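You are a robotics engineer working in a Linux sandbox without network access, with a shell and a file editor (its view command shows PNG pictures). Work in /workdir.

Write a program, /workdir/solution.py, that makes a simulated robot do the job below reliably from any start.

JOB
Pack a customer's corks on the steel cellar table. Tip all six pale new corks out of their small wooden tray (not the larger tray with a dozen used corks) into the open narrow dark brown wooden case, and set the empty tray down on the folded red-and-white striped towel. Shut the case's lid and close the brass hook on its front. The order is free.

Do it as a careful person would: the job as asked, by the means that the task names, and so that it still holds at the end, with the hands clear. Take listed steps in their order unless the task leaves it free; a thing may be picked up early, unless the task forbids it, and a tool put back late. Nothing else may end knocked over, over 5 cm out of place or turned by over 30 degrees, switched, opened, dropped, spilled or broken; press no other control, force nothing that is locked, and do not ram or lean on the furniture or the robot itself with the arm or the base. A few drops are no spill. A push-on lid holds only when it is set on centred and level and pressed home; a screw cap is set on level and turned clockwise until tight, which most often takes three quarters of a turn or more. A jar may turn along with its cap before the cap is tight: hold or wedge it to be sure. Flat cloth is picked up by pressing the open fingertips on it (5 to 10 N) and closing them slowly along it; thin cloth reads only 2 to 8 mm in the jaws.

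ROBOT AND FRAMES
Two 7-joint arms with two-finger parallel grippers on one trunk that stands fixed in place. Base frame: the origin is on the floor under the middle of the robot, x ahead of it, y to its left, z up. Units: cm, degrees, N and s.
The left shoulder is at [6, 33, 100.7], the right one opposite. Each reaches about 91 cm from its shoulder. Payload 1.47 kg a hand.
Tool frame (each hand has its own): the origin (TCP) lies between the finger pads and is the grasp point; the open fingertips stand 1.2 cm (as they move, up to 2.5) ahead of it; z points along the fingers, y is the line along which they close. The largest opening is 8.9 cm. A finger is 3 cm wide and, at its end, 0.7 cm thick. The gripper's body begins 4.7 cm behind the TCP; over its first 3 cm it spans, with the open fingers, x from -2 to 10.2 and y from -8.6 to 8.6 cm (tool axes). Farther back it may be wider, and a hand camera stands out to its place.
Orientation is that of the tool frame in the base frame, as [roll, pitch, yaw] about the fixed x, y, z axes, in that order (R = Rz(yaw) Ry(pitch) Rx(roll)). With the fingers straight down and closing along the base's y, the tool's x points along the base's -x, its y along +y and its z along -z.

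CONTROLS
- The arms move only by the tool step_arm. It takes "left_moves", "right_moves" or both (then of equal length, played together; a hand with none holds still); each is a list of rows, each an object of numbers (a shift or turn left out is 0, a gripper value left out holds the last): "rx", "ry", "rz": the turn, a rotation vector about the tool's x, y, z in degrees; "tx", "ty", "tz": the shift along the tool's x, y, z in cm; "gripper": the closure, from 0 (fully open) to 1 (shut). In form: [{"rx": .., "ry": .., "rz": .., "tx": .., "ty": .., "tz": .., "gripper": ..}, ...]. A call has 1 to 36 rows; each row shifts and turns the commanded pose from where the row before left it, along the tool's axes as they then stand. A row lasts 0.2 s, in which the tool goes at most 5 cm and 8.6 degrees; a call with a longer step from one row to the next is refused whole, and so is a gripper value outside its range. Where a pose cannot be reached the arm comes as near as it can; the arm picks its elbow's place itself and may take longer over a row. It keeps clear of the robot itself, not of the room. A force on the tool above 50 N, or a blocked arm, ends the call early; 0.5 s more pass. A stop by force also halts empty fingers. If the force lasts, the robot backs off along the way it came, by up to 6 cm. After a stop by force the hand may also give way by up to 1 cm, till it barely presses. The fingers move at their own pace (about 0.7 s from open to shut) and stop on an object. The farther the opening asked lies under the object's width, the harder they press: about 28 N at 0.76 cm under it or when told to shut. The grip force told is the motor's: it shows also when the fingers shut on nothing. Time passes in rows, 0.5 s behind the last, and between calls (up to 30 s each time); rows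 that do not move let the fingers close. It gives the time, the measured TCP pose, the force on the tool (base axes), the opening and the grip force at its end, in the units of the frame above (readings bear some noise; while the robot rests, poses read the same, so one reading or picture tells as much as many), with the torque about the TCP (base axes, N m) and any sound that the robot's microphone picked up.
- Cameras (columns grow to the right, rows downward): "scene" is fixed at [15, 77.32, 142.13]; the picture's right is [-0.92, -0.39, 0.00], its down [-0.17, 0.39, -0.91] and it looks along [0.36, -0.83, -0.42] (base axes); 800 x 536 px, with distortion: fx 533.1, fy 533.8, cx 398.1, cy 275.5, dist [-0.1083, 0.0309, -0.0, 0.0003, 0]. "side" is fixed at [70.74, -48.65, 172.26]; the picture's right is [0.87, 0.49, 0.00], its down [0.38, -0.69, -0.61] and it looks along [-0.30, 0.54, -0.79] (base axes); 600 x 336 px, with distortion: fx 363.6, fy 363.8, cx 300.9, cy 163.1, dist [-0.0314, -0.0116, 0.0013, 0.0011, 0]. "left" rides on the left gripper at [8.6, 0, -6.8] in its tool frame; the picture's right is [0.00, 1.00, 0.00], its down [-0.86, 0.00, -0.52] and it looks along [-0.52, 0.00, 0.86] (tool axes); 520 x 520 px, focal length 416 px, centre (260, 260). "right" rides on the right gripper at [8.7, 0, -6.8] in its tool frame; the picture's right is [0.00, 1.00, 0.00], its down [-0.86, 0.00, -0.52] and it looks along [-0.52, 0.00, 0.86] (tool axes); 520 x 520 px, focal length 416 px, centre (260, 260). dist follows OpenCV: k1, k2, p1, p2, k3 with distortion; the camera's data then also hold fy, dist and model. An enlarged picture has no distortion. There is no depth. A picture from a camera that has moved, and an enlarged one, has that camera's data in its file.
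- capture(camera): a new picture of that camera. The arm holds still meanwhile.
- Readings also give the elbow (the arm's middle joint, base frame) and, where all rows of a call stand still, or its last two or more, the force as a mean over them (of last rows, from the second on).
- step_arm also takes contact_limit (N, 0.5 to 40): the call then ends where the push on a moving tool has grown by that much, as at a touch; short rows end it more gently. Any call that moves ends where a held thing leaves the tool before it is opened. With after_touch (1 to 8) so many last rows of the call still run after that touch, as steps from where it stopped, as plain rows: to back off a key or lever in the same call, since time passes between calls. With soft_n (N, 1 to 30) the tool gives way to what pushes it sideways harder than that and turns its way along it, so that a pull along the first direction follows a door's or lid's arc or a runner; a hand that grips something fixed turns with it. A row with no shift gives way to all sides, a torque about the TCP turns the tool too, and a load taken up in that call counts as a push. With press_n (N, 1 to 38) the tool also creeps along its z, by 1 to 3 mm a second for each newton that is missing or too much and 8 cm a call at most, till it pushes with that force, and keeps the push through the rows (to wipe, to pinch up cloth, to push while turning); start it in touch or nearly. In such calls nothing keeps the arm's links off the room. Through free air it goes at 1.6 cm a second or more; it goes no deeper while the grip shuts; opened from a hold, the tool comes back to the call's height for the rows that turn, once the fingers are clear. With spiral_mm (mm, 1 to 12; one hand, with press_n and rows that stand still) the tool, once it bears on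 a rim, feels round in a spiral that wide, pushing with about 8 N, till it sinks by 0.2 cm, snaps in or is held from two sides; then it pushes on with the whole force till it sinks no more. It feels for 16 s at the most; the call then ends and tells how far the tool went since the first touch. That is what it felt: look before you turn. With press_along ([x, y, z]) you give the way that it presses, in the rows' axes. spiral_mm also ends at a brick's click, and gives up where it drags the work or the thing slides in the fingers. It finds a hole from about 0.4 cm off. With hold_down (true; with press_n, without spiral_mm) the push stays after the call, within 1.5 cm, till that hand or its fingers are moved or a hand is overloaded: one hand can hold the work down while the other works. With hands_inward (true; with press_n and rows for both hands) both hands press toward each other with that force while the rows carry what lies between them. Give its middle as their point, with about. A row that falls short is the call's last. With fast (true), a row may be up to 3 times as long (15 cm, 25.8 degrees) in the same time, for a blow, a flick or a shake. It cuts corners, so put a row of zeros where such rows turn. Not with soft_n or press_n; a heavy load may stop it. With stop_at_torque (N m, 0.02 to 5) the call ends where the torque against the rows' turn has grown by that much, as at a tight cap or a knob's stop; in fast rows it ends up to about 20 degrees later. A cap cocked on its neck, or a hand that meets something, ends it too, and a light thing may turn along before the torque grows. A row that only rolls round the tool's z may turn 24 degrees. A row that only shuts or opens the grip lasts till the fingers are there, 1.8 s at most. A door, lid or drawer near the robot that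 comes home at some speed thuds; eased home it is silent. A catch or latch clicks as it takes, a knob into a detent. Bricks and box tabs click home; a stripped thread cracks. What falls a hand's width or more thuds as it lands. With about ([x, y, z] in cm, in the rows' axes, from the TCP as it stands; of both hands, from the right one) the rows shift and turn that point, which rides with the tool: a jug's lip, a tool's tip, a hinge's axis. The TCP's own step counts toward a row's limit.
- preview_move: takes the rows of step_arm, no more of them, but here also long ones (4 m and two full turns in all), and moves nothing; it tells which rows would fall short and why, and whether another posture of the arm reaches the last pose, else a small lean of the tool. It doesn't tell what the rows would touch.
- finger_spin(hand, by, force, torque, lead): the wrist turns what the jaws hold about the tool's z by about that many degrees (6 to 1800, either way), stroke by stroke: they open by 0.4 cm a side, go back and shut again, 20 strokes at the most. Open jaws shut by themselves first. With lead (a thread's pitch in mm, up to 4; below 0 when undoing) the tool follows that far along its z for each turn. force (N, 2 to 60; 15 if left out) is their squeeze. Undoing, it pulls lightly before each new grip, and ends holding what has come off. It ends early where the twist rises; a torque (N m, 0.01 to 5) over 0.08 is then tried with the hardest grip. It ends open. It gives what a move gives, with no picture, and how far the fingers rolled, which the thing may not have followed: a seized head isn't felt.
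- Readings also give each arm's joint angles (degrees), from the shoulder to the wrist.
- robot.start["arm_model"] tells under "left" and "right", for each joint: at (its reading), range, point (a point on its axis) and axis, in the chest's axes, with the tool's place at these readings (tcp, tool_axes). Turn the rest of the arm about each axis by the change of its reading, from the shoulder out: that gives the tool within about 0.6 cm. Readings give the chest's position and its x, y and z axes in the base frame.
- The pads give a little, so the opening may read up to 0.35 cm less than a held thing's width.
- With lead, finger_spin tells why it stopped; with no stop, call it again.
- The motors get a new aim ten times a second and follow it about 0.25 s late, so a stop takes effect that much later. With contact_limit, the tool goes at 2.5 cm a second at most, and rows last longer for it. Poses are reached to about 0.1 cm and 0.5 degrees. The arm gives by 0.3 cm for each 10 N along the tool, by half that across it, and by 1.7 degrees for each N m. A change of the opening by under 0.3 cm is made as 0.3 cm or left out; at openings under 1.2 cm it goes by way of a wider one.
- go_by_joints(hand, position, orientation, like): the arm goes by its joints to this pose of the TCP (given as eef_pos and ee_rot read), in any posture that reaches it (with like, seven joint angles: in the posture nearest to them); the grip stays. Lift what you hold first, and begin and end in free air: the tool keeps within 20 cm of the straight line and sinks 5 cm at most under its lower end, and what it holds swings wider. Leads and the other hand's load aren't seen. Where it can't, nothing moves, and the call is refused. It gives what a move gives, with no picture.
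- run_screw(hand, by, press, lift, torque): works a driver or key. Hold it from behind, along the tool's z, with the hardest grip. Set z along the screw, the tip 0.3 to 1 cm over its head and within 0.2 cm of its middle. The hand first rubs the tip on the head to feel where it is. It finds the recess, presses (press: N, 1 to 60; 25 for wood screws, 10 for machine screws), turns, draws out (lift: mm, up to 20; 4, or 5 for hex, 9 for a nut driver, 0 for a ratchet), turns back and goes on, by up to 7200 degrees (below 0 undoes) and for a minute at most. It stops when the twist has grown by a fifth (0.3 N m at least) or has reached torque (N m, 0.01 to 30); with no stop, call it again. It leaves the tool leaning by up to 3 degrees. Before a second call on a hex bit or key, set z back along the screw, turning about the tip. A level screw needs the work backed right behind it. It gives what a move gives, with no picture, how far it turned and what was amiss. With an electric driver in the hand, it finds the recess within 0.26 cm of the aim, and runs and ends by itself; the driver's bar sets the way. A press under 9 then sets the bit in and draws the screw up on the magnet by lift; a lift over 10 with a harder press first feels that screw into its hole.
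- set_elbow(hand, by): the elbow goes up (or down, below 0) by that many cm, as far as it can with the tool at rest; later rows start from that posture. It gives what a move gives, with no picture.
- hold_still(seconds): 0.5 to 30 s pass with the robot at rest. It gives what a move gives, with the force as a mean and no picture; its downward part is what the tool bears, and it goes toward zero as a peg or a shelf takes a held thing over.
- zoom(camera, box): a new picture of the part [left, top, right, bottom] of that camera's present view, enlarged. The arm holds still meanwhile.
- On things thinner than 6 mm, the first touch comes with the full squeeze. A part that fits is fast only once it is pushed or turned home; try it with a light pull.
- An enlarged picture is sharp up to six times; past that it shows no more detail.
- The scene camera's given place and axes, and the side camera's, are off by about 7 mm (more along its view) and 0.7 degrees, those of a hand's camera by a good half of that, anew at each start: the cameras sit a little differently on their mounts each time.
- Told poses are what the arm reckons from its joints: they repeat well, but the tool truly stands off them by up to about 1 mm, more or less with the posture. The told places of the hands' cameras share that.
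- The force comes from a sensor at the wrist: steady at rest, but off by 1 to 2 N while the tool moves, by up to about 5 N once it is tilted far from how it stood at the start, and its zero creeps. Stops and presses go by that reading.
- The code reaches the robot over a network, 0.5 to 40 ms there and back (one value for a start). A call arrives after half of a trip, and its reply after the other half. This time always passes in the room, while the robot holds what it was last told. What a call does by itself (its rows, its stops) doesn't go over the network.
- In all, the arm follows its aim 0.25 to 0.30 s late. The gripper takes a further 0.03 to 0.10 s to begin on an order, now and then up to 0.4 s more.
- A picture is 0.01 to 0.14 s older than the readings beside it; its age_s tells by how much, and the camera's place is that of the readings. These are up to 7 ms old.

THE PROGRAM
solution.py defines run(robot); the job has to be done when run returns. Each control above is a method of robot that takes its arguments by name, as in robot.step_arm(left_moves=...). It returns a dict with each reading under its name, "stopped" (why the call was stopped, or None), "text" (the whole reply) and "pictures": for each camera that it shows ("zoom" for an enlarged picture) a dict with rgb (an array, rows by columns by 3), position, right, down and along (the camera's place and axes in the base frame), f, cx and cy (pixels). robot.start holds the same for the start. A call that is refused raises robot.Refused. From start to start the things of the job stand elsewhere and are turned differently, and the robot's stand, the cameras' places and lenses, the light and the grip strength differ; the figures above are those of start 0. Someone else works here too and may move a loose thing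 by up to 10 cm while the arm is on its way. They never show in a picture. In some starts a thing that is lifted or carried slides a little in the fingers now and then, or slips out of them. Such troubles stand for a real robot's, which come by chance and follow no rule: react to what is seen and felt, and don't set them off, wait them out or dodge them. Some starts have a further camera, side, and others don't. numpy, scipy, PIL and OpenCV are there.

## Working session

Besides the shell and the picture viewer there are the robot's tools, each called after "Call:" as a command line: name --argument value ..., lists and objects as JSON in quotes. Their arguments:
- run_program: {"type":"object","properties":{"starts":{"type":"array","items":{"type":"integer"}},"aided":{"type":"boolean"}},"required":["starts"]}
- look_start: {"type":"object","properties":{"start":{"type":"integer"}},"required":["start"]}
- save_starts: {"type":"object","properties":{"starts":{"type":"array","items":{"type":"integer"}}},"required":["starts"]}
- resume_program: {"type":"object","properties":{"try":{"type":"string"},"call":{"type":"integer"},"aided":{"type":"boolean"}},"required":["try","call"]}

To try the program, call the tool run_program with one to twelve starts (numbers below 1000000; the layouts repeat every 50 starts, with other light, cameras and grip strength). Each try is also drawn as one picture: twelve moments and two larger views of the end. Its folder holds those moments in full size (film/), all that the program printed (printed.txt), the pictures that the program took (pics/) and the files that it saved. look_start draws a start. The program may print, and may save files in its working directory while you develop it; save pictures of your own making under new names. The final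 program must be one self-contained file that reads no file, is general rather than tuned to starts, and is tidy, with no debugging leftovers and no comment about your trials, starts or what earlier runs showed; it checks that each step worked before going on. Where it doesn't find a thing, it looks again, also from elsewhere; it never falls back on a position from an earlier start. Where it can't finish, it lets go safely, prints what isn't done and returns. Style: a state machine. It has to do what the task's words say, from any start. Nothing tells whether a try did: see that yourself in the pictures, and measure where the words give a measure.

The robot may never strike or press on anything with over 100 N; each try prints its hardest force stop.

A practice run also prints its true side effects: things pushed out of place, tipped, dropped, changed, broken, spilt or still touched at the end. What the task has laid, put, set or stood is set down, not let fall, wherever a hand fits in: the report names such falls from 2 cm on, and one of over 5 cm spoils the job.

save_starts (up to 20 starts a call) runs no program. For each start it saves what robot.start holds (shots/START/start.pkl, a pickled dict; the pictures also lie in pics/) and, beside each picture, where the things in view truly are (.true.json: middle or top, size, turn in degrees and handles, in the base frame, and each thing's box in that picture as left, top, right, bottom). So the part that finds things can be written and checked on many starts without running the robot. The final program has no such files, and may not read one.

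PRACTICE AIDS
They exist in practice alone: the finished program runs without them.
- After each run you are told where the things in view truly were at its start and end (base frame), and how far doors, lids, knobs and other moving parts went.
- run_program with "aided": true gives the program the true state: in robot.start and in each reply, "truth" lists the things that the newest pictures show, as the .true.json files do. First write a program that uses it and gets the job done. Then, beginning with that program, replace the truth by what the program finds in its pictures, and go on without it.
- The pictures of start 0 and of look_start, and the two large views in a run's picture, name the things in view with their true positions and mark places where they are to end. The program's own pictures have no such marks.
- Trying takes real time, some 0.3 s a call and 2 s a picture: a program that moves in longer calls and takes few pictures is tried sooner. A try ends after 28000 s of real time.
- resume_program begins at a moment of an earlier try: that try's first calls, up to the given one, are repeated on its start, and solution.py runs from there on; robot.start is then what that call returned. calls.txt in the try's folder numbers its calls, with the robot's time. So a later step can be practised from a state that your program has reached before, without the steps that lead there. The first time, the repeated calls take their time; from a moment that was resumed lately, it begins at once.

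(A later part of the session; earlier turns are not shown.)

```bash
cd /workdir && ls && wc -l src/*.py && cat build.sh mkdrop.sh && cat src/a_*.py src/b_*.py
```

```text
base.py
base2.py
build.sh
col.pkl
col.py
common.py
debug.py
dev.py
drop.py
ed.py
explore.py
extra.py
fing0.py
fing1.py
fing2.py
fing3.py
geo.py
geo2.py
kin.py
lg.py
lid.py
lidfn.py
mkdrop.sh
mont.py
mounts.pkl
mounts.py
mounts2.pkl
mounts3.pkl
ov.py
ov2.py
pics
proto.py
proto2.py
proto3.py
rep.py
runs
seg.pkl
shots
solution.py
src
src_016
start0
stub.py
summ.py
t1.py
t10.py
t11.py
t12.py
t13.py
t14.py
t15.py
t16.py
t17.py
t18.py
t19.pkl
t19.py
t2.py
t3.pkl
t3.py
t4.py
t5.py
t6.py
t7.py
t8.py
t9.py
tri.py
v
vis0.py
  116 src/a_geometry.py
  206 src/b_fitting.py
  133 src/c_things.py
  195 src/d_finding.py
  124 src/e_poses.py
  110 src/f_arm.py
  445 src/g_job.py
 1329 total
#!/bin/bash
cd /workdir
cat src/[a-g]_*.py > solution.py
if [ "$1" != final ]; then
  python3 - <<'P' >> solution.py
import re
s=open('/workdir/src/g_job.py').read()
print("\nSTATES="+repr(sorted(set(re.findall(r'self\.(\w+)\b(?!\()',s))&set(re.findall(r'def (\w+)\(self\):',s))-{'grip_on_table','grip_on_case'})))
P
  cat debug.py >> solution.py
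  [ -n "$2" ] && cat "$2" >> solution.py
fi
python3 -c "import solution" && python3 -m pyflakes solution.py 2>/dev/null | head
#!/bin/bash
# usage: mkdrop.sh "start:state:cond[:end]" ...
cd /workdir
python3 - "$@" <<'Q'
import sys,glob,json
plan=[]
for a in sys.argv[1:]:
    k,*rest=a.split(':')
    for f in glob.glob(f'shots/{int(k)%50}/pics/*.true.json'):
        j=json.load(open(f));j=j if isinstance(j,list) else j.get('things',j)
        c=[t['centre'] for t in j if t['name']=='presentation case']
        if c: plan.append([*c[0][:2],*rest]);break
open('extra.py','w').write(open('drop.py').read().replace('__PLAN__',repr(plan)))
Q
./build.sh dev extra.py
import copy
import itertools
from collections import Counter, namedtuple

import cv2
import numpy as np
from scipy.spatial.transform import Rotation

inv = np.linalg.inv
norm = np.linalg.norm
X, Y, Z = np.eye(3)


# ---------------------------------------------------------------- geometry

def sin(degrees):
    return np.sin(np.radians(degrees))


def cos(degrees):
    return np.cos(np.radians(degrees))


def frame(axes=np.eye(3), origin=(0, 0, 0)):
    pose = np.eye(4)
    pose[:3, :3], pose[:3, 3] = axes, origin
    return pose


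def shift(x=0.0, y=0.0, z=0.0):
    return frame(origin=(x, y, z))


def turn(x=0.0, y=0.0, z=0.0):
    """A turn by the rotation vector (x, y, z) in degrees."""
    return frame(Rotation.from_rotvec([x, y, z], degrees=True).as_matrix())


def twist(steps):
    """The pose, or poses, given by a shift and a rotation vector."""
    steps = np.asarray(steps, float)
    poses = np.zeros(steps.shape[:-1] + (4, 4))
    poses[..., :3, :3] = Rotation.from_rotvec(steps[..., 3:], degrees=True).as_matrix()
    poses[..., :3, 3], poses[..., 3, 3] = steps[..., :3], 1
    return poses


def difference(start, end):
    """The shift and rotation vector from one pose to another, in the first one's axes."""
    step = inv(start) @ end
    return np.r_[step[:3, 3], Rotation.from_matrix(step[:3, :3]).as_rotvec(degrees=True)]


def subdivided(poses, step, swing):
    """The way along some poses, without the first, in steps of at most so many cm and degrees."""
    way = []
    for start, end in zip(poses, poses[1:]):
        whole = difference(start, end)
        count = int(np.ceil(max(norm(whole[:3]) / step, norm(whole[3:]) / swing, 1)))
        way.extend(start @ twist(np.outer(np.arange(1, count + 1) / count, whole)))
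    return way


def place(pose, points):
    """Points given in a frame, or in each of a stack of frames, as seen from outside."""
    origin = pose[:3, 3] if pose.ndim == 2 else pose[:, None, :3, 3]
    return np.asarray(points, float) @ pose[..., :3, :3].swapaxes(-1, -2) + origin


def heading(pose):
    return np.degrees(np.arctan2(pose[1, 0], pose[0, 0]))


def slope(pose):
    return np.degrees(np.arccos(np.clip(pose[2, 2], -1, 1)))


def smooth(share):
    share = np.clip(share, 0, 1)
    return share * share * (3 - 2 * share)


def grid(*axes):
    return np.array(list(itertools.product(*axes)), float)


class Box:
    """A block given by its extents along the axes of a frame."""

    def __init__(self, x, y, z, pose=np.eye(4)):
        self.extents = np.array([x, y, z], float)
        self.pose = pose

    def at(self, pose):
        return Box(*self.extents, pose @ self.pose)

    def points(self, spacing=1.0):
        axes = [np.linspace(low, high, 2 + int((high - low) / spacing)) for low, high in self.extents]
        return place(self.pose, grid(*axes))

    def distance(self, points):
        local = place(inv(self.pose), points)
        low, high = self.extents.T
        return norm(np.maximum(0, np.maximum(low - local, local - high)), axis=-1)

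    def crossed(self, eye, points, reach=1.0):
        """Whether the rays from the eye, reach times as long as to the points, meet the block."""
        start = place(inv(self.pose), eye)
        rays = place(inv(self.pose), points) - start
        times = (self.extents.T[:, None] - start) / np.where(rays == 0, 1e-9, rays)
        enter, leave = times.min(0).max(1), times.max(0).min(1)
        return (enter < leave) & (leave > 0) & (enter < reach)


def clearance(points, boxes):
    return min(box.distance(points).min() for box in boxes)


# ---------------------------------------------------------------- pictures

# A tone is (brightness, red over green, green over blue), all as logarithms.
TONES = np.array([[1 / 3, 1 / 3, 1 / 3], [1, -1, 0], [0, 1, -1]])


def light(rgb):
    """Pixel values with the camera's flattening of bright colours undone."""
    return (rgb + 6) / (1 - 0.7 * (rgb / 255) ** 2)


def white_of(rgb):
    """The colour of the bare steel, which is the least reddish of what is bright."""
    pixels = cv2.GaussianBlur(np.float32(rgb), (0, 0), 1.5).reshape(-1, 3) + 2
    pixels = pixels[pixels.mean(1) >= min(70, np.median(pixels.mean(1)))]
    redness = pixels[:, 0] / pixels[:, 2]
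    low, high = np.percentile(redness, [3, 25])
    return np.median(pixels[(redness >= low) & (redness <= high)], 0)


def camera_pose(picture):
    return frame(np.transpose([picture["right"], picture["down"], picture["along"]]), picture["position"])


def sample(image, pixels):
    rows = np.float32(np.clip(pixels, -9, 9999)).reshape(-1, pixels.shape[-2], 2)
    parts = [cv2.remap(image, rows[first:first + 30000], None, cv2.INTER_LINEAR, borderMode=cv2.BORDER_REPLICATE)
             for first in range(0, len(rows), 30000)]
    return np.concatenate(parts).reshape(pixels.shape[:-1] + image.shape[2:])


class View:
    """A picture without its colour cast, its camera, and the blocks known to be in the way."""

    def __init__(self, picture, pose, white, blinds=()):
        self.pose, self.eye, self.blinds = pose, pose[:3, 3], list(blinds)
        self.focal = picture["f"]
        self.centre = np.array([picture["cx"], picture["cy"]]) - 0.5
        self.colour = (cv2.GaussianBlur(np.float32(picture["rgb"]), (0, 0), 0.7) + 6) / np.float32(white + 6)
        self.tones = np.log(light(cv2.GaussianBlur(np.float32(picture["rgb"]), (0, 0), 1.2)) / light(white)) @ TONES.T
        self.size = np.array(self.colour.shape[1::-1])

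    def project(self, points):
        local = place(inv(self.pose), points)
        return self.centre + self.focal * local[..., :2] / np.maximum(local[..., 2:], 1e-3)

    def rays(self, pixels):
        flat = (pixels - self.centre) / self.focal
        return np.c_[flat, np.ones(len(flat))] @ self.pose[:3, :3].T

    def frames(self, pixels):
        return ((pixels > 4) & (pixels < self.size - 5)).all(-1)

    def behind(self, blinds):
        """The same view with more blocks in the way."""
        view = copy.copy(self)
        view.blinds = self.blinds + blinds
        return view

    def hides(self, points):
        hidden = np.zeros(len(points), bool)
        for blind in self.blinds:
            hidden |= blind.crossed(self.eye, points)
        return hidden

    def shows(self, points):
        return self.frames(self.project(points)) & ~self.hides(points)

    def likeness(self, *bands):
        """For each pixel, from 0 to 1, how well its tone lies in one of the bands (lowest tone, highest tone)."""
        margins = [(np.minimum(self.tones - low, high - self.tones) / [0.3, 0.08, 0.08]).min(2) for low, high in bands]
        return np.float32(np.clip(np.max(margins, 0) + 0.5, 0, 1))


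# ---------------------------------------------------------------- fitting outlines to pictures

# edges(eye) gives rows of (point, direction, inward normal); contrast holds the changes of tone
# that may mark the way inward across an edge.
Shape = namedtuple("Shape", "edges contrast")
Match = namedtuple("Match", "pose quality seen")
SCATTER = np.vstack([np.zeros(6), np.random.default_rng(0).normal(size=(399, 6))])


def segment(start, end, inward, spacing=0.35):
    start, end = np.array(start, float), np.array(end, float)
    length = norm(end - start)
    count = max(2, int(length / spacing))
    points = start + np.outer((np.arange(count) + 0.5) / count, end - start)
    return np.hstack([points, np.tile(np.r_[(end - start) / length, inward], (count, 1))])


def moved(pose, edges):
    return np.hstack([place(pose, edges[:, :3]), edges[:, 3:6] @ pose[:3, :3].T, edges[:, 6:] @ pose[:3, :3].T])


def silhouette(box, eye, rounding=0.15):
    """The edges of a block with rounded edges that stand against the background."""
    eye = place(inv(box.pose), eye)
    low, high = box.extents.T
    edges = []
    for axis, sides in itertools.product(range(3), grid((-1, 1), (-1, 1))):
        side = np.insert(sides, axis, 0)
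        corner = np.where(side > 0, high, low)
        if np.count_nonzero(side * (eye - corner) > 0) == 1:
            outward = np.cross(np.eye(3)[axis], eye - corner)
            outward *= np.sign(outward @ side) / norm(outward)
            ends = np.tile(corner + rounding * (outward - side), (2, 1))
            ends[:, axis] = low[axis] + 0.3, high[axis] - 0.3
            edges.append(segment(*ends, -outward))
    return moved(box.pose, np.vstack(edges))


class Probe:
    """The edges of a shape that a view shows, ready to be compared with the picture."""

    def __init__(self, view, shape, pose):
        edges = shape.edges(place(inv(pose), view.eye))
        self.view, self.contrast, self.total = view, shape.contrast @ TONES, len(edges)
        edges = edges[view.shows(place(pose, edges[:, :3]))]
        self.points = edges[:, :3]
        self.pixels, ahead, within = (self.project(pose, way) for way in (0, 0.01 * edges[:, 3:6], 0.01 * edges[:, 6:]))
        self.along = (ahead - self.pixels) / (norm(ahead - self.pixels, axis=1, keepdims=True) + 1e-12)
        across = self.along[:, ::-1] * [1, -1]
        self.inward = across * np.sign((across * (within - self.pixels)).sum(1, keepdims=True))
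        self.scale = view.focal / norm(place(pose, self.points) - view.eye, axis=1)

    def project(self, poses, offset=0):
        return self.view.project(place(poses, self.points + offset))

    def strength(self, change):
        return norm(np.maximum(change @ self.contrast.T, 0), axis=-1)

    def scores(self, poses):
        """How well the picture has edges where each pose puts them; the wider the poses scatter, the coarser."""
        pixels = self.project(poses)
        reach = np.clip(0.5 * (pixels * self.inward).sum(-1).std(0), 1.5, 0.45 * self.scale + 1.5)[:, None]
        inner, outer = (sample(self.view.colour, pixels + way * reach * self.inward) for way in (1, -1))
        return np.tanh(self.strength(2 * (inner - outer) / (inner + outer)) / 3).sum(1)

    def offsets(self, tolerance):
        """For each edge point, the pixels inward to the picture's nearest edge, and its weight."""
        steps = np.arange(-7, 7.1, 0.5)
        across = self.pixels[:, None] + steps[:, None] * self.inward[:, None]
        profile = np.mean([sample(self.view.colour, across + k * self.along[:, None]) for k in range(-2, 3)], 0)
        strength = self.strength((profile[:, 4:] - profile[:, :-4]) / profile.mean(1, keepdims=True))
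        before, here, after = strength[:, :-2], strength[:, 1:-1], strength[:, 2:]
        offsets = steps[3:-3] + 0.25 * (before - after) / np.minimum(before - 2 * here + after, -1e-6)
        peaks = (here >= before) & (here > after) & (here > 0.35)
        offsets = np.where(peaks, offsets, 0)
        weights = peaks * np.tanh(here / 1.2) / (1 + (offsets / tolerance[:, None]) ** 2)
        best = np.arange(len(weights)), weights.argmax(1)
        return offsets[best], weights[best]


def probes_of(sights, pose):
    probes = [Probe(view, shape, pose) for view, shape in sights]
    return [probe for probe in probes if len(probe.points) > 4]


def fit(sights, guess, spread, search=6):
    """Fit a pose to pairs of (view, shape); spread is the guess's uncertainty as a shift and a turn."""
    spread = np.array(spread, float) + 1e-4
    step, cloud = np.zeros(6), SCATTER * spread
    for _ in range(search):
        steps = step + cloud
        probes, poses = probes_of(sights, guess @ twist(step)), guess @ twist(steps)
        scores = sum(probe.scores(poses) for probe in probes) - 0.5 * ((steps / spread) ** 2).sum(1)
        best = steps[np.argsort(-scores)[:20]]
        step = best[:5].mean(0)
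        cloud = SCATTER @ np.linalg.cholesky(1.5 * np.cov(best.T) + np.diag((0.03 * spread) ** 2)).T
    for slack in (2.5, 2, 1.5, 1, 1):
        stiffness, pull, quality, seen = np.diag(spread ** -2), -step / spread ** 2, [], 0
        for probe in probes_of(sights, guess @ twist(step)):
            tolerance = slack * np.clip(0.08 * probe.scale, 1, 2)
            offsets, weights = probe.offsets(tolerance)
            nudged = probe.project(guess @ twist(step + 0.01 * np.eye(6)))
            slopes = ((nudged - probe.pixels) * probe.inward).sum(-1) / 0.01
            weighted = 0.2 * slopes * weights / tolerance ** 2
            stiffness += weighted @ slopes.T
            pull += weighted @ offsets
            quality += list(weights)
            seen += len(weights) / probe.total / len(sights)
        step = step + np.linalg.solve(stiffness, pull)
    return Match(guess @ twist(step), sum(quality) / max(len(quality), 1), seen)


def candidates(view, likeness, inside, outside, poses, count):
    """The poses, well apart, that best put the inside points on a colour and the outside points off it."""
    pixels = grid(*map(np.arange, view.size[::-1] // 4))[:, ::-1] * 4 + 1.5
    hidden = view.hides(view.eye + 18 * view.rays(pixels)).reshape(view.size[::-1] // 4)
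    evidence = (likeness - 0.25) * cv2.resize(np.float32(~hidden), tuple(map(int, view.size)))
    evidence = cv2.copyMakeBorder(evidence[1:-1, 1:-1], 1, 1, 1, 1, cv2.BORDER_CONSTANT, value=0)
    if not len(poses):
        return []
    scores = np.concatenate([sample(evidence, view.project(place(part, inside))).mean(1)
                             - sample(evidence, view.project(place(part, outside))).mean(1)
                             for part in np.array_split(poses, len(poses) // 4000 + 1)])
    found = []
    while len(found) < count and scores.max() > 0.15:
        found.append(poses[scores.argmax()])
        near = norm(poses[:, :3, 3] - found[-1][:3, 3], axis=1) < 4
        alike = np.abs((poses[:, :3, :3] * found[-1][:3, :3]).sum(1)).min(1) > cos(30)
        scores[near & alike] = -1
    return found
```

```bash
cd /workdir && cat src/c_*.py src/d_*.py
```

```text
# ---------------------------------------------------------------- the hands' own shape

FULL_WIDTH = 8.88
BLACK = np.array([[-4.0, 0, 0], [0, -5.0, 0]])

# The outline of one finger as its hand's camera sees it, in the tool frame: start, end, inward.
OPEN_FINGER = [((1.6, 5.17, -0.7), (1.6, 5.17, 0.6), -Y), ((1.4, 4.7, 1.105), (1.4, 5.05, 1.105), -Z),
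               ((1.1, 4.44, 0.95), (-0.9, 4.44, 0.942), -Z), ((-1.39, 4.44, 0.4), (-1.39, 4.44, -1.5), X)]
SHUT_FINGER = [((1.4, 0.2, 2.343), (1.4, 0.55, 2.343), -Z), ((1.6, 0.606, 1.8), (1.6, 0.606, 0.45), -Y),
               ((1.0, 0.8, 0.976), (1.0, 1.2, 0.976), -Z), ((1.0, 1.273, 0.7), (1.0, 1.273, -1.3), -Y)]

HAND = [Box((-3.3, 3.3), (-6, 6), (-15, -4.7)), Box((-5.9, -3.3), (-2.5, 2.5), (-12.5, -8.4)),
        Box((3.3, 11.6), (-1.3, 1.3), (-10, -6.5))]


def fingertip(width):
    """How far the fingertips stand ahead of the TCP at an opening."""
    return 2.5 - 5.5 * (1 - np.sqrt(1 - (width / 13.8) ** 2))


def fingers(width):
    half, tip = width / 2, fingertip(width)
    parts = [((half - 0.15, half + 1.55), (tip - 4.5, tip + 0.15)), ((half / 2, half + 3.5), (-8, tip - 3.3))]
    return [Box((-1.8, 1.8), sorted(side * np.array(y)), z) for side in (-1, 1) for y, z in parts]


def camera_mount(shots, white):
    """The correction of a hand camera's told pose, from pairs of (picture, tool pose), open and shut."""
    sights = []
    for (picture, tool), finger in zip(shots, (OPEN_FINGER, SHUT_FINGER)):
        edges = np.vstack([segment(*np.multiply(line, (1, side, 1)), 0.06) for line in finger for side in (-1, 1)])
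        edges = moved(inv(camera_pose(picture)) @ tool, edges)
        sights.append((View(picture, np.eye(4), white), Shape(lambda eye, edges=edges: edges, BLACK)))
    match = fit(sights, np.eye(4), (0.35, 0.35, 0.45, 0.35, 0.35, 0.35), search=9)
    return match._replace(pose=inv(match.pose))


# ---------------------------------------------------------------- the things

TABLE = 88.0
STEEL = (-1.5, -0.12, -0.15), (2.0, 0.17, 0.2)
ON_TABLE = np.array([1, 1, 0, 0, 0, 2.5])
OFF_LEVEL = np.array([0, 0, 1, 4, 4, 0])
IN_FINGERS = np.array([0.4, 0.7, 0.8, 9, 2.5, 1.5])

# The case's frame: origin under its middle, x toward the hinge, y to the left, z up.
BODY = Box((-5.5, 5.5), (-12.5, 12.5), (0, 7.5))
HOOK_SWEEP = Box((-8.5, -5.5), (-2.2, 6.3), (1.8, 7.3))
RIM, LID_OPEN = 7.5, 105
LID = Box((-11.2, -0.2), (-12.5, 12.5), (0, 1.6))
TAB = Box((-13, -11.2), (-10, -5), (0.9, 1.4))
PIN = Box((-12.6, -11.2), (-0.7, 0.7), (-0.2, 1.3))
DARK = np.array([[-4.5, 0, 0], [0, 8.0, 0]])
BROWN = (-3.5, 0.2, 0.0), (-0.7, 0.8, 0.6)

# The tray's frame: origin under its middle, y along its longer side.
TRAY = Box((-6.5, 6.5), (-7.5, 7.5), (0, 2.2))
LOADED_TRAY = Box((-6.8, 6.8), (-7.8, 7.8), (0, 2.8))
WALL = 0.6
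PALE = np.array([[8.0, 0, 0], [0, 0, 12.0]])
WOOD = (-1.25, 0.05, 0.22), (1.8, 0.75, 0.85)

# The hook's frame: origin on its pivot, axes those of the case when it is closed.
HOOK_ARM = Box((-1.2, -0.2), (0.9, 1.6), (0.5, 5.3))
HOOK_HEAD = Box((-1.2, -0.2), (-0.6, 1.6), (4.6, 5.3))
BRASS = np.array([[3.0, 0, 0], [0, 0, 6.0]])

CORKS, CORK_LENGTH, CORK_WIDTH = 6, 4.4, 2.4
SHADED_CORK = (-2.6, 0.2, 0.5), (-0.8, 0.9, 1.3)
WINE = (-2.6, 0.4, -0.7), (0.0, 3.0, 0.08)

TOWEL_TOP = TABLE + 1.7
SUPPORTS = TABLE, TOWEL_TOP, TABLE + RIM
RED = (-2.4, 0.8, -0.4), (1.0, 3.0, 0.45)


def hinge(angle):
    return shift(5.7, 0, RIM) @ turn(y=angle)


def hook_pivot(angle):
    return shift(-5.5, 0, 4.5) @ turn(x=-angle)


def case_blocks(angle=LID_OPEN):
    return [BODY, LID.at(hinge(angle)), TAB.at(hinge(angle)), PIN.at(hinge(angle)), HOOK_SWEEP]


def joint_shape(blocks, others, contrast, rounding=0.15):
    """The common silhouette of some blocks, but for where other blocks lie beside it."""
    def edges(eye):
        lines = np.vstack([silhouette(block, eye, rounding) for block in blocks])
        beside = lines[:, :3] - 0.3 * lines[:, 6:]
        return lines[~np.any([block.crossed(eye, beside, 9) for block in blocks + others], 0)]

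    return Shape(edges, contrast)


def case_shape(angle=LID_OPEN):
    blocks = case_blocks(angle)
    return joint_shape(blocks[:2], blocks[2:], DARK)


def tray_edges(eye):
    edges = [silhouette(TRAY, eye)]
    for quarter in range(4):
        wall = turn(z=90 * quarter)
        out, half = (7.5, 5.5) if quarter % 2 else (6.5, 6.5)
        edges.append(moved(wall, segment((out - WALL, -half, 2.2), (out - WALL, half, 2.2), X)))
        if place(inv(wall), eye)[0] > out:
            edges.append(moved(wall, segment((out, -half, 2.2), (out, half, 2.2), -X)))
    return np.vstack(edges)


def cork_edges(eye):
    """The silhouette of a cork whose length lies along x."""
    radius, half = CORK_WIDTH / 2, CORK_LENGTH / 2
    toward = np.degrees(np.arctan2(eye[2], eye[1]))
    edges = [moved(turn(x=toward + side), segment((0.3 - half, radius, 0), (half - 0.3, radius, 0), -Y))
             for side in (-88, 88)]
    for end, angle in grid((-1, 1), range(0, 360, 20)):
        outward = np.array([0, cos(angle), sin(angle)])
        point = end * half * X + radius * outward
        if (eye - point) @ outward * (eye - point)[0] * end < 0:
            edges.append(np.r_[point, np.cross(X, outward), -point])
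    return np.vstack(edges)


TRAY_SHAPE, CORK_SHAPE = Shape(tray_edges, PALE), Shape(cork_edges, PALE)




# ---------------------------------------------------------------- finding the things

NOTHING = Match(None, 0, 0)


def best_of(matches):
    return max([NOTHING, *matches], key=lambda match: (match.quality - 0.35) * min(match.seen, 0.8))


def sure(match):
    return match.quality > 0.42 and match.seen > 0.15


def ring(half_x, half_y, height):
    points = grid(np.linspace(-half_x, half_x, 7), np.linspace(-half_y, half_y, 7), [height])
    return points[(np.abs(points[:, :2]) > [half_x - 0.01, half_y - 0.01]).any(1)]


def share(view, likeness, points):
    """How much of a colour there is at those of the points that the view shows."""
    points = points[view.shows(points)]
    return sample(likeness, view.project(points)).mean() if len(points) else 0.0


def spread_over(view, colour, attitudes, spacing):
    """Some poses, repeated all over those parts of the table where a view shows a colour."""
    middle = np.mean(attitudes, 0)[:3, 3]
    places = grid(np.arange(25, 95, spacing), np.arange(-65, 55, spacing), [0])
    pixels = view.project(places + middle)
    places = places[view.frames(pixels) & (sample(cv2.dilate(view.likeness(colour), np.ones((31, 31))), pixels) > 0.5)]
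    poses = np.tile(attitudes, (len(places), 1, 1, 1))
    poses[..., :3, 3] += places[:, None]
    return poses.reshape(-1, 4, 4)


def fit_case(view, guess, angle, spread=0.5):
    return fit([(view, case_shape(angle))], guess, spread * ON_TABLE)


def find_case(view, angle):
    poses = spread_over(view, BROWN, [shift(z=TABLE) @ turn(z=yaw) for yaw in range(-40, 41, 10)], 1.3)
    if not len(poses):
        return NOTHING
    lid = place(hinge(angle), grid((-10, -6, -2), (-11, -4, 4, 11), [0.8]))
    inside = np.vstack([grid((-4.5, 0, 4.5), (-11.3, -6, 6, 11.3), (1, 6.5)), lid])
    around = case_shape(angle).edges(view.eye - poses[:, :3, 3].mean(0))[::6]
    guesses = candidates(view, view.likeness(BROWN), inside, around[:, :3] - 1.5 * around[:, 6:], poses, count=4)
    return best_of(fit_case(view, guess, angle, 1.5) for guess in guesses)


def lid_angle(view, case):
    """The lid's angle and the match of the case that together fit the picture best."""
    angles = (0, 5, 10, 17, 25, 40, 60, 80, 95, LID_OPEN)
    matches = [fit([(view, case_shape(angle))], case, 0.5 * ON_TABLE, search=3) for angle in angles]
    return max(zip(angles, matches), key=lambda pair: pair[1].quality)


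def hook_closed(view, case):
    shape = joint_shape([HOOK_ARM, HOOK_HEAD], [], BRASS, 0.05)
    match = fit([(view, shape)], case @ hook_pivot(0), (0.08, 0.08, 0.05, 6, 0, 0))
    return match.quality > 0.55 and abs(difference(case, match.pose)[3]) < 6


def fit_tray(view, guess, spread=0.6):
    """Fit a tray that stands on something; it is taken as level where it nearly is."""
    match = fit([(view, TRAY_SHAPE)], guess, spread * (ON_TABLE + OFF_LEVEL), search=8)
    x, y, z = match.pose[:3, 3]
    support = min(SUPPORTS, key=lambda height: abs(height - z))
    if abs(z - support) < 0.85 and slope(match.pose) < 3.5:
        level = shift(x, y, support) @ turn(z=heading(match.pose))
        return fit([(view, TRAY_SHAPE)], level, 0.3 * ON_TABLE, search=3)
    return match


def as_small_tray(view, match):
    """Mark a match down unless it is wood inside, ends at its walls and holds no wine-stained corks."""
    wood = view.likeness(WOOD)
    floor = place(match.pose, grid(np.arange(-5, 5.1, 0.3), np.arange(-6, 6.1, 0.3), [2]))
    contrast = share(view, wood, floor) - share(view, wood, place(match.pose, ring(8, 9, 1.5)))
    stained = share(view, view.likeness(WINE), floor) > 0.003
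    return match._replace(quality=0 if stained else match.quality * smooth(contrast / 0.5))


def find_tray(view, poses, spread, count):
    guesses = candidates(view, view.likeness(WOOD), ring(5.6, 6.6, 2), ring(8, 9, 1.5), poses, count)
    rough = best_of(as_small_tray(view, fit([(view, TRAY_SHAPE)], guess, spread)) for guess in guesses)
    return rough if rough is NOTHING else as_small_tray(view, fit_tray(view, rough.pose, 0.4))


def find_level_tray(view, height):
    poses = spread_over(view, WOOD, [shift(z=height) @ turn(z=yaw) for yaw in range(0, 180, 10)], 1.0)
    return find_tray(view, poses, 1.2 * ON_TABLE, count=4)


def find_leaning_tray(view, case):
    """Look for a tray that has one edge down and leans on the case."""
    attitudes = [shift(z=TABLE + 0.5 + 7 * sin(tilt)) @ turn(z=yaw) @ turn(y=tilt) @ turn(z=edge)
                 for yaw, tilt, edge in grid(range(0, 360, 15), (28, 48), (0, 90))]
    poses = spread_over(view, WOOD, attitudes, 1.0)
    return find_tray(view, poses[BODY.at(case).distance(poses[:, :3, 3]) < 9], ON_TABLE + 1.5 * OFF_LEVEL, count=12)


def plan_view(view, likeness, plane, half_x, half_y, cell):
    """A colour as it lies on the plane of a frame: the points, its likeness there, and which are seen."""
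    rows, columns = np.arange(-half_x, half_x + 0.01, cell), np.arange(-half_y, half_y + 0.01, cell)
    points = place(plane, grid(rows, columns, [0]))
    seen = np.float32(view.shows(points)).reshape(len(rows), len(columns))
    points = points.reshape(seen.shape + (3,))
    return points, sample(likeness, view.project(points)) * seen, seen


def stencil(length, width, angle, cell, size):
    """A turned rectangle in the middle of a square plan of cells."""
    cells = grid(*[np.arange(-size, size + 1) * cell] * 2)
    margin = (np.array([length, width]) / 2 - np.abs(cells @ turn(z=angle)[:2, :2])).min(1)
    return np.float32(np.clip(margin / cell + 0.5, 0, 1)).reshape(2 * size + 1, -1)


def correlate(plan, kernel):
    return cv2.filter2D(plan, -1, kernel, borderType=cv2.BORDER_CONSTANT)


def find_towel(view):
    cell, best, best_score = 0.4, NOTHING, 0
    points, red, seen = plan_view(view, view.likeness(RED), shift(60, 5, TOWEL_TOP - 0.6), 40, 55, cell)
    evidence = (cv2.morphologyEx(red, cv2.MORPH_CLOSE, np.ones((7, 7))) - 0.2) * seen
    for angle in range(0, 90, 3):
        square = cv2.GaussianBlur(stencil(15, 15, angle, cell, 30), (0, 0), 2) * (cell / 15) ** 2
        scores = correlate(evidence, square)
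        spot = np.unravel_index(scores.argmax(), scores.shape)
        if scores[spot] > best_score:
            best_score, shown = scores[spot], correlate(seen, square)[spot]
            best = Match(shift(*points[spot]) @ turn(z=angle), best_score / max(shown, 0.25), shown)
    return best


def corks_in_plan(points, cork, seen, cell):
    """Poses of the corks, lying or standing, that best cover the cork-coloured parts of a plan."""
    size = int(3 / cell)
    attitudes = [turn(z=angle) for angle in range(0, 180, 15)] + [turn(y=90)]
    stencils = [stencil(CORK_LENGTH, CORK_WIDTH, angle, cell, size) for angle in range(0, 180, 15)]
    stencils.append(stencil(CORK_WIDTH, CORK_WIDTH, 0, cell, size))

    def best_spot(others):
        taken = np.zeros(np.add(cork.shape, 2 * size), np.float32)
        for kind, row, column in others:
            taken[row:row + 2 * size + 1, column:column + 2 * size + 1] += cv2.dilate(stencils[kind], np.ones((3, 3)))
        evidence = cork * (taken[size:-size, size:-size] < 0.5) - (seen - cork) - 0.02
        gains = np.array([correlate(evidence, kernel) for kernel in stencils]) * cell ** 2
        return np.unravel_index(gains.argmax(), gains.shape), gains.max()

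    spots = []
    while len(spots) < CORKS:
        spot, gain = best_spot(spots)
        if gain < 2:
            break
        spots.append(spot)
        for index in range(len(spots)):
            spots[index] = best_spot(spots[:index] + spots[index + 1:])[0]
    return [shift(*points[row, column]) @ attitudes[kind] for kind, row, column in spots]


def count_corks(view, case):
    """How many corks can be told apart inside the case; some may lie under others."""
    walls = [Box((-5.5, -4.8), (-12.5, 12.5), (0, RIM)), Box((-5.5, 5.5), (11.8, 12.5), (0, RIM)),
             Box((-5.5, 5.5), (-12.5, -11.8), (0, RIM))]
    view = view.behind([wall.at(case) for wall in walls])
    plan = plan_view(view, view.likeness(WOOD, SHADED_CORK), case @ shift(z=2.2), 5.2, 12.2, 0.2)
    return len(corks_in_plan(*plan, 0.2))


def fit_cork(view, guess):
    """Fit a cork that lies or stands on the table near a guess, marked down unless it is pale and has steel round it."""
    x, y = guess[:2, 3]
    lying = shift(x, y, TABLE + CORK_WIDTH / 2) @ turn(z=heading(guess))
    standing = shift(x, y, TABLE + CORK_LENGTH / 2) @ turn(y=90)
    match = best_of([fit([(view, CORK_SHAPE)], lying, (0.5, 0.5, 0, 0, 0, 15)),
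                     fit([(view, CORK_SHAPE)], standing, (0, 0.8, 0.8, 0, 0, 0))])
    if match is NOTHING:
        return match
    body = place(match.pose, grid(np.linspace(-2, 2, 9), *[np.linspace(-0.7, 0.7, 4)] * 2))
    around = place(shift(*match.pose[:2, 3], TABLE), ring(4, 4, 0.5))
    pale, on_steel = share(view, view.likeness(WOOD), body), share(view, view.likeness(STEEL), around)
    return match._replace(quality=match.quality * smooth(pale / 0.9) * smooth(on_steel / 0.4) * smooth(match.seen / 0.9))


def find_strays(view, case):
    """Matches of the new corks that lie on the table round the case."""
    view = view.behind([block.at(case) for block in case_blocks()])
    points, cork, seen = plan_view(view, view.likeness(WOOD), case @ shift(-4, -4, CORK_WIDTH / 2), 21, 39, 0.3)
    _, labels, sizes, _ = cv2.connectedComponentsWithStats(np.uint8(cork > 0.5))
    cork *= sizes[labels, cv2.CC_STAT_AREA] * 0.3 ** 2 < 70
    return [fit_cork(view, guess) for guess in corks_in_plan(points, cork, seen, 0.3)]
```

```bash
cd /workdir && cat src/e_*.py src/f_*.py
```

```text
# ---------------------------------------------------------------- tool poses and paths

DOWN = turn(x=180)                      # fingers down, camera on the far side
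INWARD = turn(z=180) @ DOWN             # fingers down, camera on the robot's side
SLANTED = turn(y=-45) @ DOWN            # fingers down and ahead, camera above them
PINCH_WIDTH = 1.6
FRONT_LIMIT = 4.8                       # how near to the open lid the tray may come, along the case's x
PERCH_Y = -6.5                          # where the case's front and end walls bear the tray
HAND_POINTS = np.vstack([block.points() for block in HAND + [Box((-1.6, 1.6), (-2.2, 2.2), (-4.7, 2.4))]])
TRAY_POINTS = TRAY.points()


def eased(path, count):
    return [path(share) for share in smooth(np.arange(1, count + 1) / count)]


def levelled(tray):
    return shift(*tray[:3, 3]) @ turn(z=heading(tray @ turn(z=90)) - 90)


def half_extents(tray):
    return np.abs(tray[:2, :2]) @ TRAY.extents[:2, 1]


def pinch(quarter, along, lean, side):
    """The tool in the tray's frame, astride a wall; side +1 or -1 says which way along it the camera stands."""
    wall = turn(z=90 * quarter) @ shift(x=WALL / 2 - TRAY.extents[quarter % 2, 1])
    tips = shift(0, along, WALL + 0.08 + 1.6 * abs(sin(lean)))
    return wall @ tips @ turn(x=side * lean) @ turn(z=90 * side) @ DOWN @ shift(z=-fingertip(PINCH_WIDTH))


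def on_short_wall(grip):
    return abs(grip[1, 1]) > 0.7


def walls_facing(tray, inward):
    """The tray's walls, first the one from which the way into the tray is nearest to a direction."""
    return sorted(range(4), key=lambda quarter: -(tray @ turn(z=90 * quarter))[:3, 0] @ inward)


def gaps_in_wall(quarter):
    """Places along a wall, first those between the standing corks."""
    return (0, -1.8, 1.8, -3.8) if quarter % 2 else (-2.25, 2.25, -4.6, 0)


def room(tray, grip):
    """How far a held tray, given in the case's frame, and the hand are from the case."""
    return clearance(np.vstack([place(tray, TRAY_POINTS), place(tray @ grip, HAND_POINTS)]), case_blocks())


def free_way(tool, margin):
    """Whether the hand can come to a pose in the case's frame, clear of the case and the table."""
    points = np.vstack([place(tool @ shift(z=-back), HAND_POINTS) for back in (0, 4, 8)])
    return clearance(points, case_blocks()) > margin and points[:, 2].min() > 0.1


def cork_grips(cork):
    """Tool poses for a cork on the table, the best first, each with the width that it grips."""
    standing = abs(cork[2, 0]) > 0.7
    for lean, spin in grid((0, 30), (0, 180, 90, 270)):
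        tips = shift(*cork[:2, 3], TABLE + 0.45 + 1.6 * sin(lean)) @ turn(z=heading(cork @ turn(z=90)) + 90 + spin)
        width = CORK_LENGTH if spin % 180 and not standing else CORK_WIDTH
        yield tips @ turn(y=-lean) @ DOWN @ shift(z=-fingertip(CORK_WIDTH)), width


def low_path(tray, grip, front=FRONT_LIMIT):
    """Tray poses just above the table, round the lid to beside the case, in the case's frame."""
    pose = tray
    half = half_extents(pose)
    goal = np.array([min(pose[0, 3], front - half[0]), max(pose[1, 3], -14.3 - half[1])])
    path = [pose]
    while norm(goal - pose[:2, 3]) > 0.3:
        x, y = np.clip(goal - pose[:2, 3], -0.5, 0.5)
        steps = [step @ pose for step in (shift(y=y), shift(x=x)) if norm(step[:3, 3]) > 0.01]
        needed = min(1.5, room(pose, grip)) - 1e-6
        steps = [step for step in steps if room(step, grip) >= needed]
        if not steps:
            break
        pose = steps[0]
        path.append(pose)
    return path[::4] + [pose]


def path_over_case(start, spin):
    """Tray poses up from beside the case and over its end, turning by spin degrees, in the case's frame."""
    x, y, z = start[:3, 3]
    height = RIM + 3

    def over(share):
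        turned = turn(z=heading(start) + spin * np.clip((share - 0.25) / 0.75, 0, 1))
        front = FRONT_LIMIT - half_extents(turned)[0]
        return shift(np.interp(share, (0, 0.25), (x, front)), np.interp(share, (0, 0.55), (y, PERCH_Y)), height) @ turned

    return eased(lambda share: shift(z=(height - z) * share) @ start, 5) + eased(over, 14 + int(abs(spin) / 7))


def pouring(tilt):
    """The tray in the case's frame, tipped over a long wall that stays just above the opening."""
    late = smooth((tilt - 65) / 35)
    turned = turn(z=8 + 22 * late) @ turn(x=4 * late) @ turn(y=tilt)
    lowest = place(turned, grid([0], (-7.5, 7.5), (-2.2, 0)))[:, 2].min()
    return shift(-1.5 + 0.2 * late, 1 + 3 * late, RIM + 0.8 - lowest) @ turned @ shift(-6.5, 0, -2.2)


LID_SECTION = np.vstack([Box(block.extents[0], (-7.5, -7.5), block.extents[2]).points(0.1) for block in (LID, TAB)])


def fork(angle, extra=0.0):
    """The tool in the case's frame, and its opening, with the lid's tab loosely between the fingers."""
    pitch = np.interp(angle, (0, 60, LID_OPEN), (50, 53, 55))
    depth = np.interp(angle, (0, 15, 50, 78, LID_OPEN), (1.3, 1.4, 2.6, 2.9, 3.6))
    tab = shift(*place(hinge(angle), (-13, -7.5, 1.1))) @ turn(y=pitch - 90) @ turn(z=90) @ DOWN
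    section = place(inv(tab) @ hinge(angle), LID_SECTION)
    between = section[section[:, 2] < depth + 0.2, 1]
    opening = min(8.8, np.ptp(between) + 0.6 + extra)
    return tab @ shift(0, between.max() + 0.3 + (extra - opening) / 2, depth - fingertip(opening)), opening


def pushing_hook(angle):
    """The shut fingers in the case's frame, with a tip's edge against the hook's arm."""
    touch = place(hook_pivot(angle), (-0.35, 1.6, 4.3)) + (0, 0.62, -0.85)
    return shift(*touch) @ SLANTED @ shift(-1.6, 0, -2.5)


# ---------------------------------------------------------------- the arms

ROW = "tx", "ty", "tz", "rx", "ry", "rz"
SAFE_HEIGHT = TABLE + 26
ARM_LENGTH = 64                         # from the shoulder to the middle of the wrist
WRIST_BACK, WRIST_ASIDE = 24.7, 7.6     # where that middle lies from the TCP, along the tool and across it


class Setback(Exception):
    """A step did not work out; the job goes on from a fresh look."""


def closure(opening):
    return float(np.clip(1 - opening / FULL_WIDTH, 0, 1))


class Arm:
    def __init__(self, robot, readings, side):
        self.robot, self.readings, self.side = robot, readings, side
        self.sign = 1 if side == "left" else -1
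        self.shoulder = np.array([6, 33 * self.sign, 100.7])
        self.midway = turn(z=-90 * self.sign) @ DOWN
        self.mount, self.white = np.eye(4), None
        self.grip = None                # the tool's pose in the frame of the thing that it holds
        self.held = None                # the width of the part between its fingers

    @property
    def pose(self):
        axes = Rotation.from_euler("xyz", self.readings[self.side + "_ee_rot"], degrees=True).as_matrix()
        return frame(axes, self.readings[self.side + "_eef_pos"])

    @property
    def width(self):
        return self.readings[self.side + "_width"]

    @property
    def load(self):
        return self.pose @ inv(self.grip)

    def blocks(self):
        return [block.at(self.pose) for block in HAND + fingers(self.width)]

    def grips(self, width):
        return -0.3 - 0.1 * width < self.width - width < 0.5

    def can_reach(self, pose):
        x, y, z = place(inv(pose), self.shoulder)
        return np.hypot(np.hypot(x, y) - WRIST_ASIDE, z + WRIST_BACK) < ARM_LENGTH

    def near(self, pose):
        """The pose, drawn back toward the robot as far as the arm's length asks."""
        return next(filter(self.can_reach, (shift(x=-back) @ pose for back in np.arange(0, 30, 0.25))), pose)

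    def raised(self, pose):
        return self.near(shift(z=max(0, SAFE_HEIGHT - pose[2, 3])) @ pose)

    def play(self, rows, **limits):
        """Run rows; tells whether a touch ended them."""
        for first in range(0, len(rows), 36):
            reply = self.robot.step_arm(**{self.side + "_moves": rows[first:first + 36]}, **limits)
            self.readings.update(reply)
            if self.grip is not None and not self.grips(self.held):
                self.grip = self.held = None
                raise Setback(f"the {self.side} hand lost its hold")
            if reply["stopped"] and not limits:
                raise Setback(f"the {self.side} arm was stopped: {reply['stopped']}")
            if reply["stopped"]:
                return True
        return False

    def rows(self, poses, step, swing):
        way = [self.pose, *subdivided([self.pose, *poses], step, swing)]
        return [dict(zip(ROW, difference(start, end).tolist())) for start, end in zip(way, way[1:])]

    def move(self, *poses, step=4.5, swing=8, opening=None):
        rows = self.rows(poses, step, swing)
        if opening is not None:
            rows[0]["gripper"] = closure(opening)
        self.play(rows)
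        miss = difference(self.pose, poses[-1])
        if norm(miss[:3]) > 0.8 or norm(miss[3:]) > 4:
            raise Setback(f"the {self.side} arm fell short of its aim")

    def rise(self, height, **options):
        self.move(self.near(shift(z=height) @ self.pose), **options)

    def feel(self, pose, force, step=1.0):
        """Go gently toward a pose; tells whether something was touched."""
        return self.play(self.rows([pose], step, 8), contact_limit=force)

    def travel(self, pose, opening=None):
        """Go near a pose over the top of everything, turning the wrist the way that it can go."""
        start, end = self.raised(self.pose), self.raised(pose)
        way = [start, end]
        if norm(difference(start, end)[3:]) > 125:
            way.insert(1, shift(*(start + end)[:3, 3] / 2) @ self.midway)
        self.move(*map(self.near, subdivided([self.pose, *way, self.near(pose)], 4, 7.5)), opening=opening)

    def look_out(self, x, y, z, opening=FULL_WIDTH):
        """Go to a place on this arm's own side, from where its camera overlooks the table."""
        self.travel(shift(x, y * self.sign, z) @ turn(x=-10 * self.sign) @ INWARD, opening)

    def set_opening(self, opening):
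        self.grip = self.held = None
        self.play([{"gripper": closure(opening)}])

    def picture(self):
        return self.robot.capture(camera=self.side)["pictures"][self.side]
```

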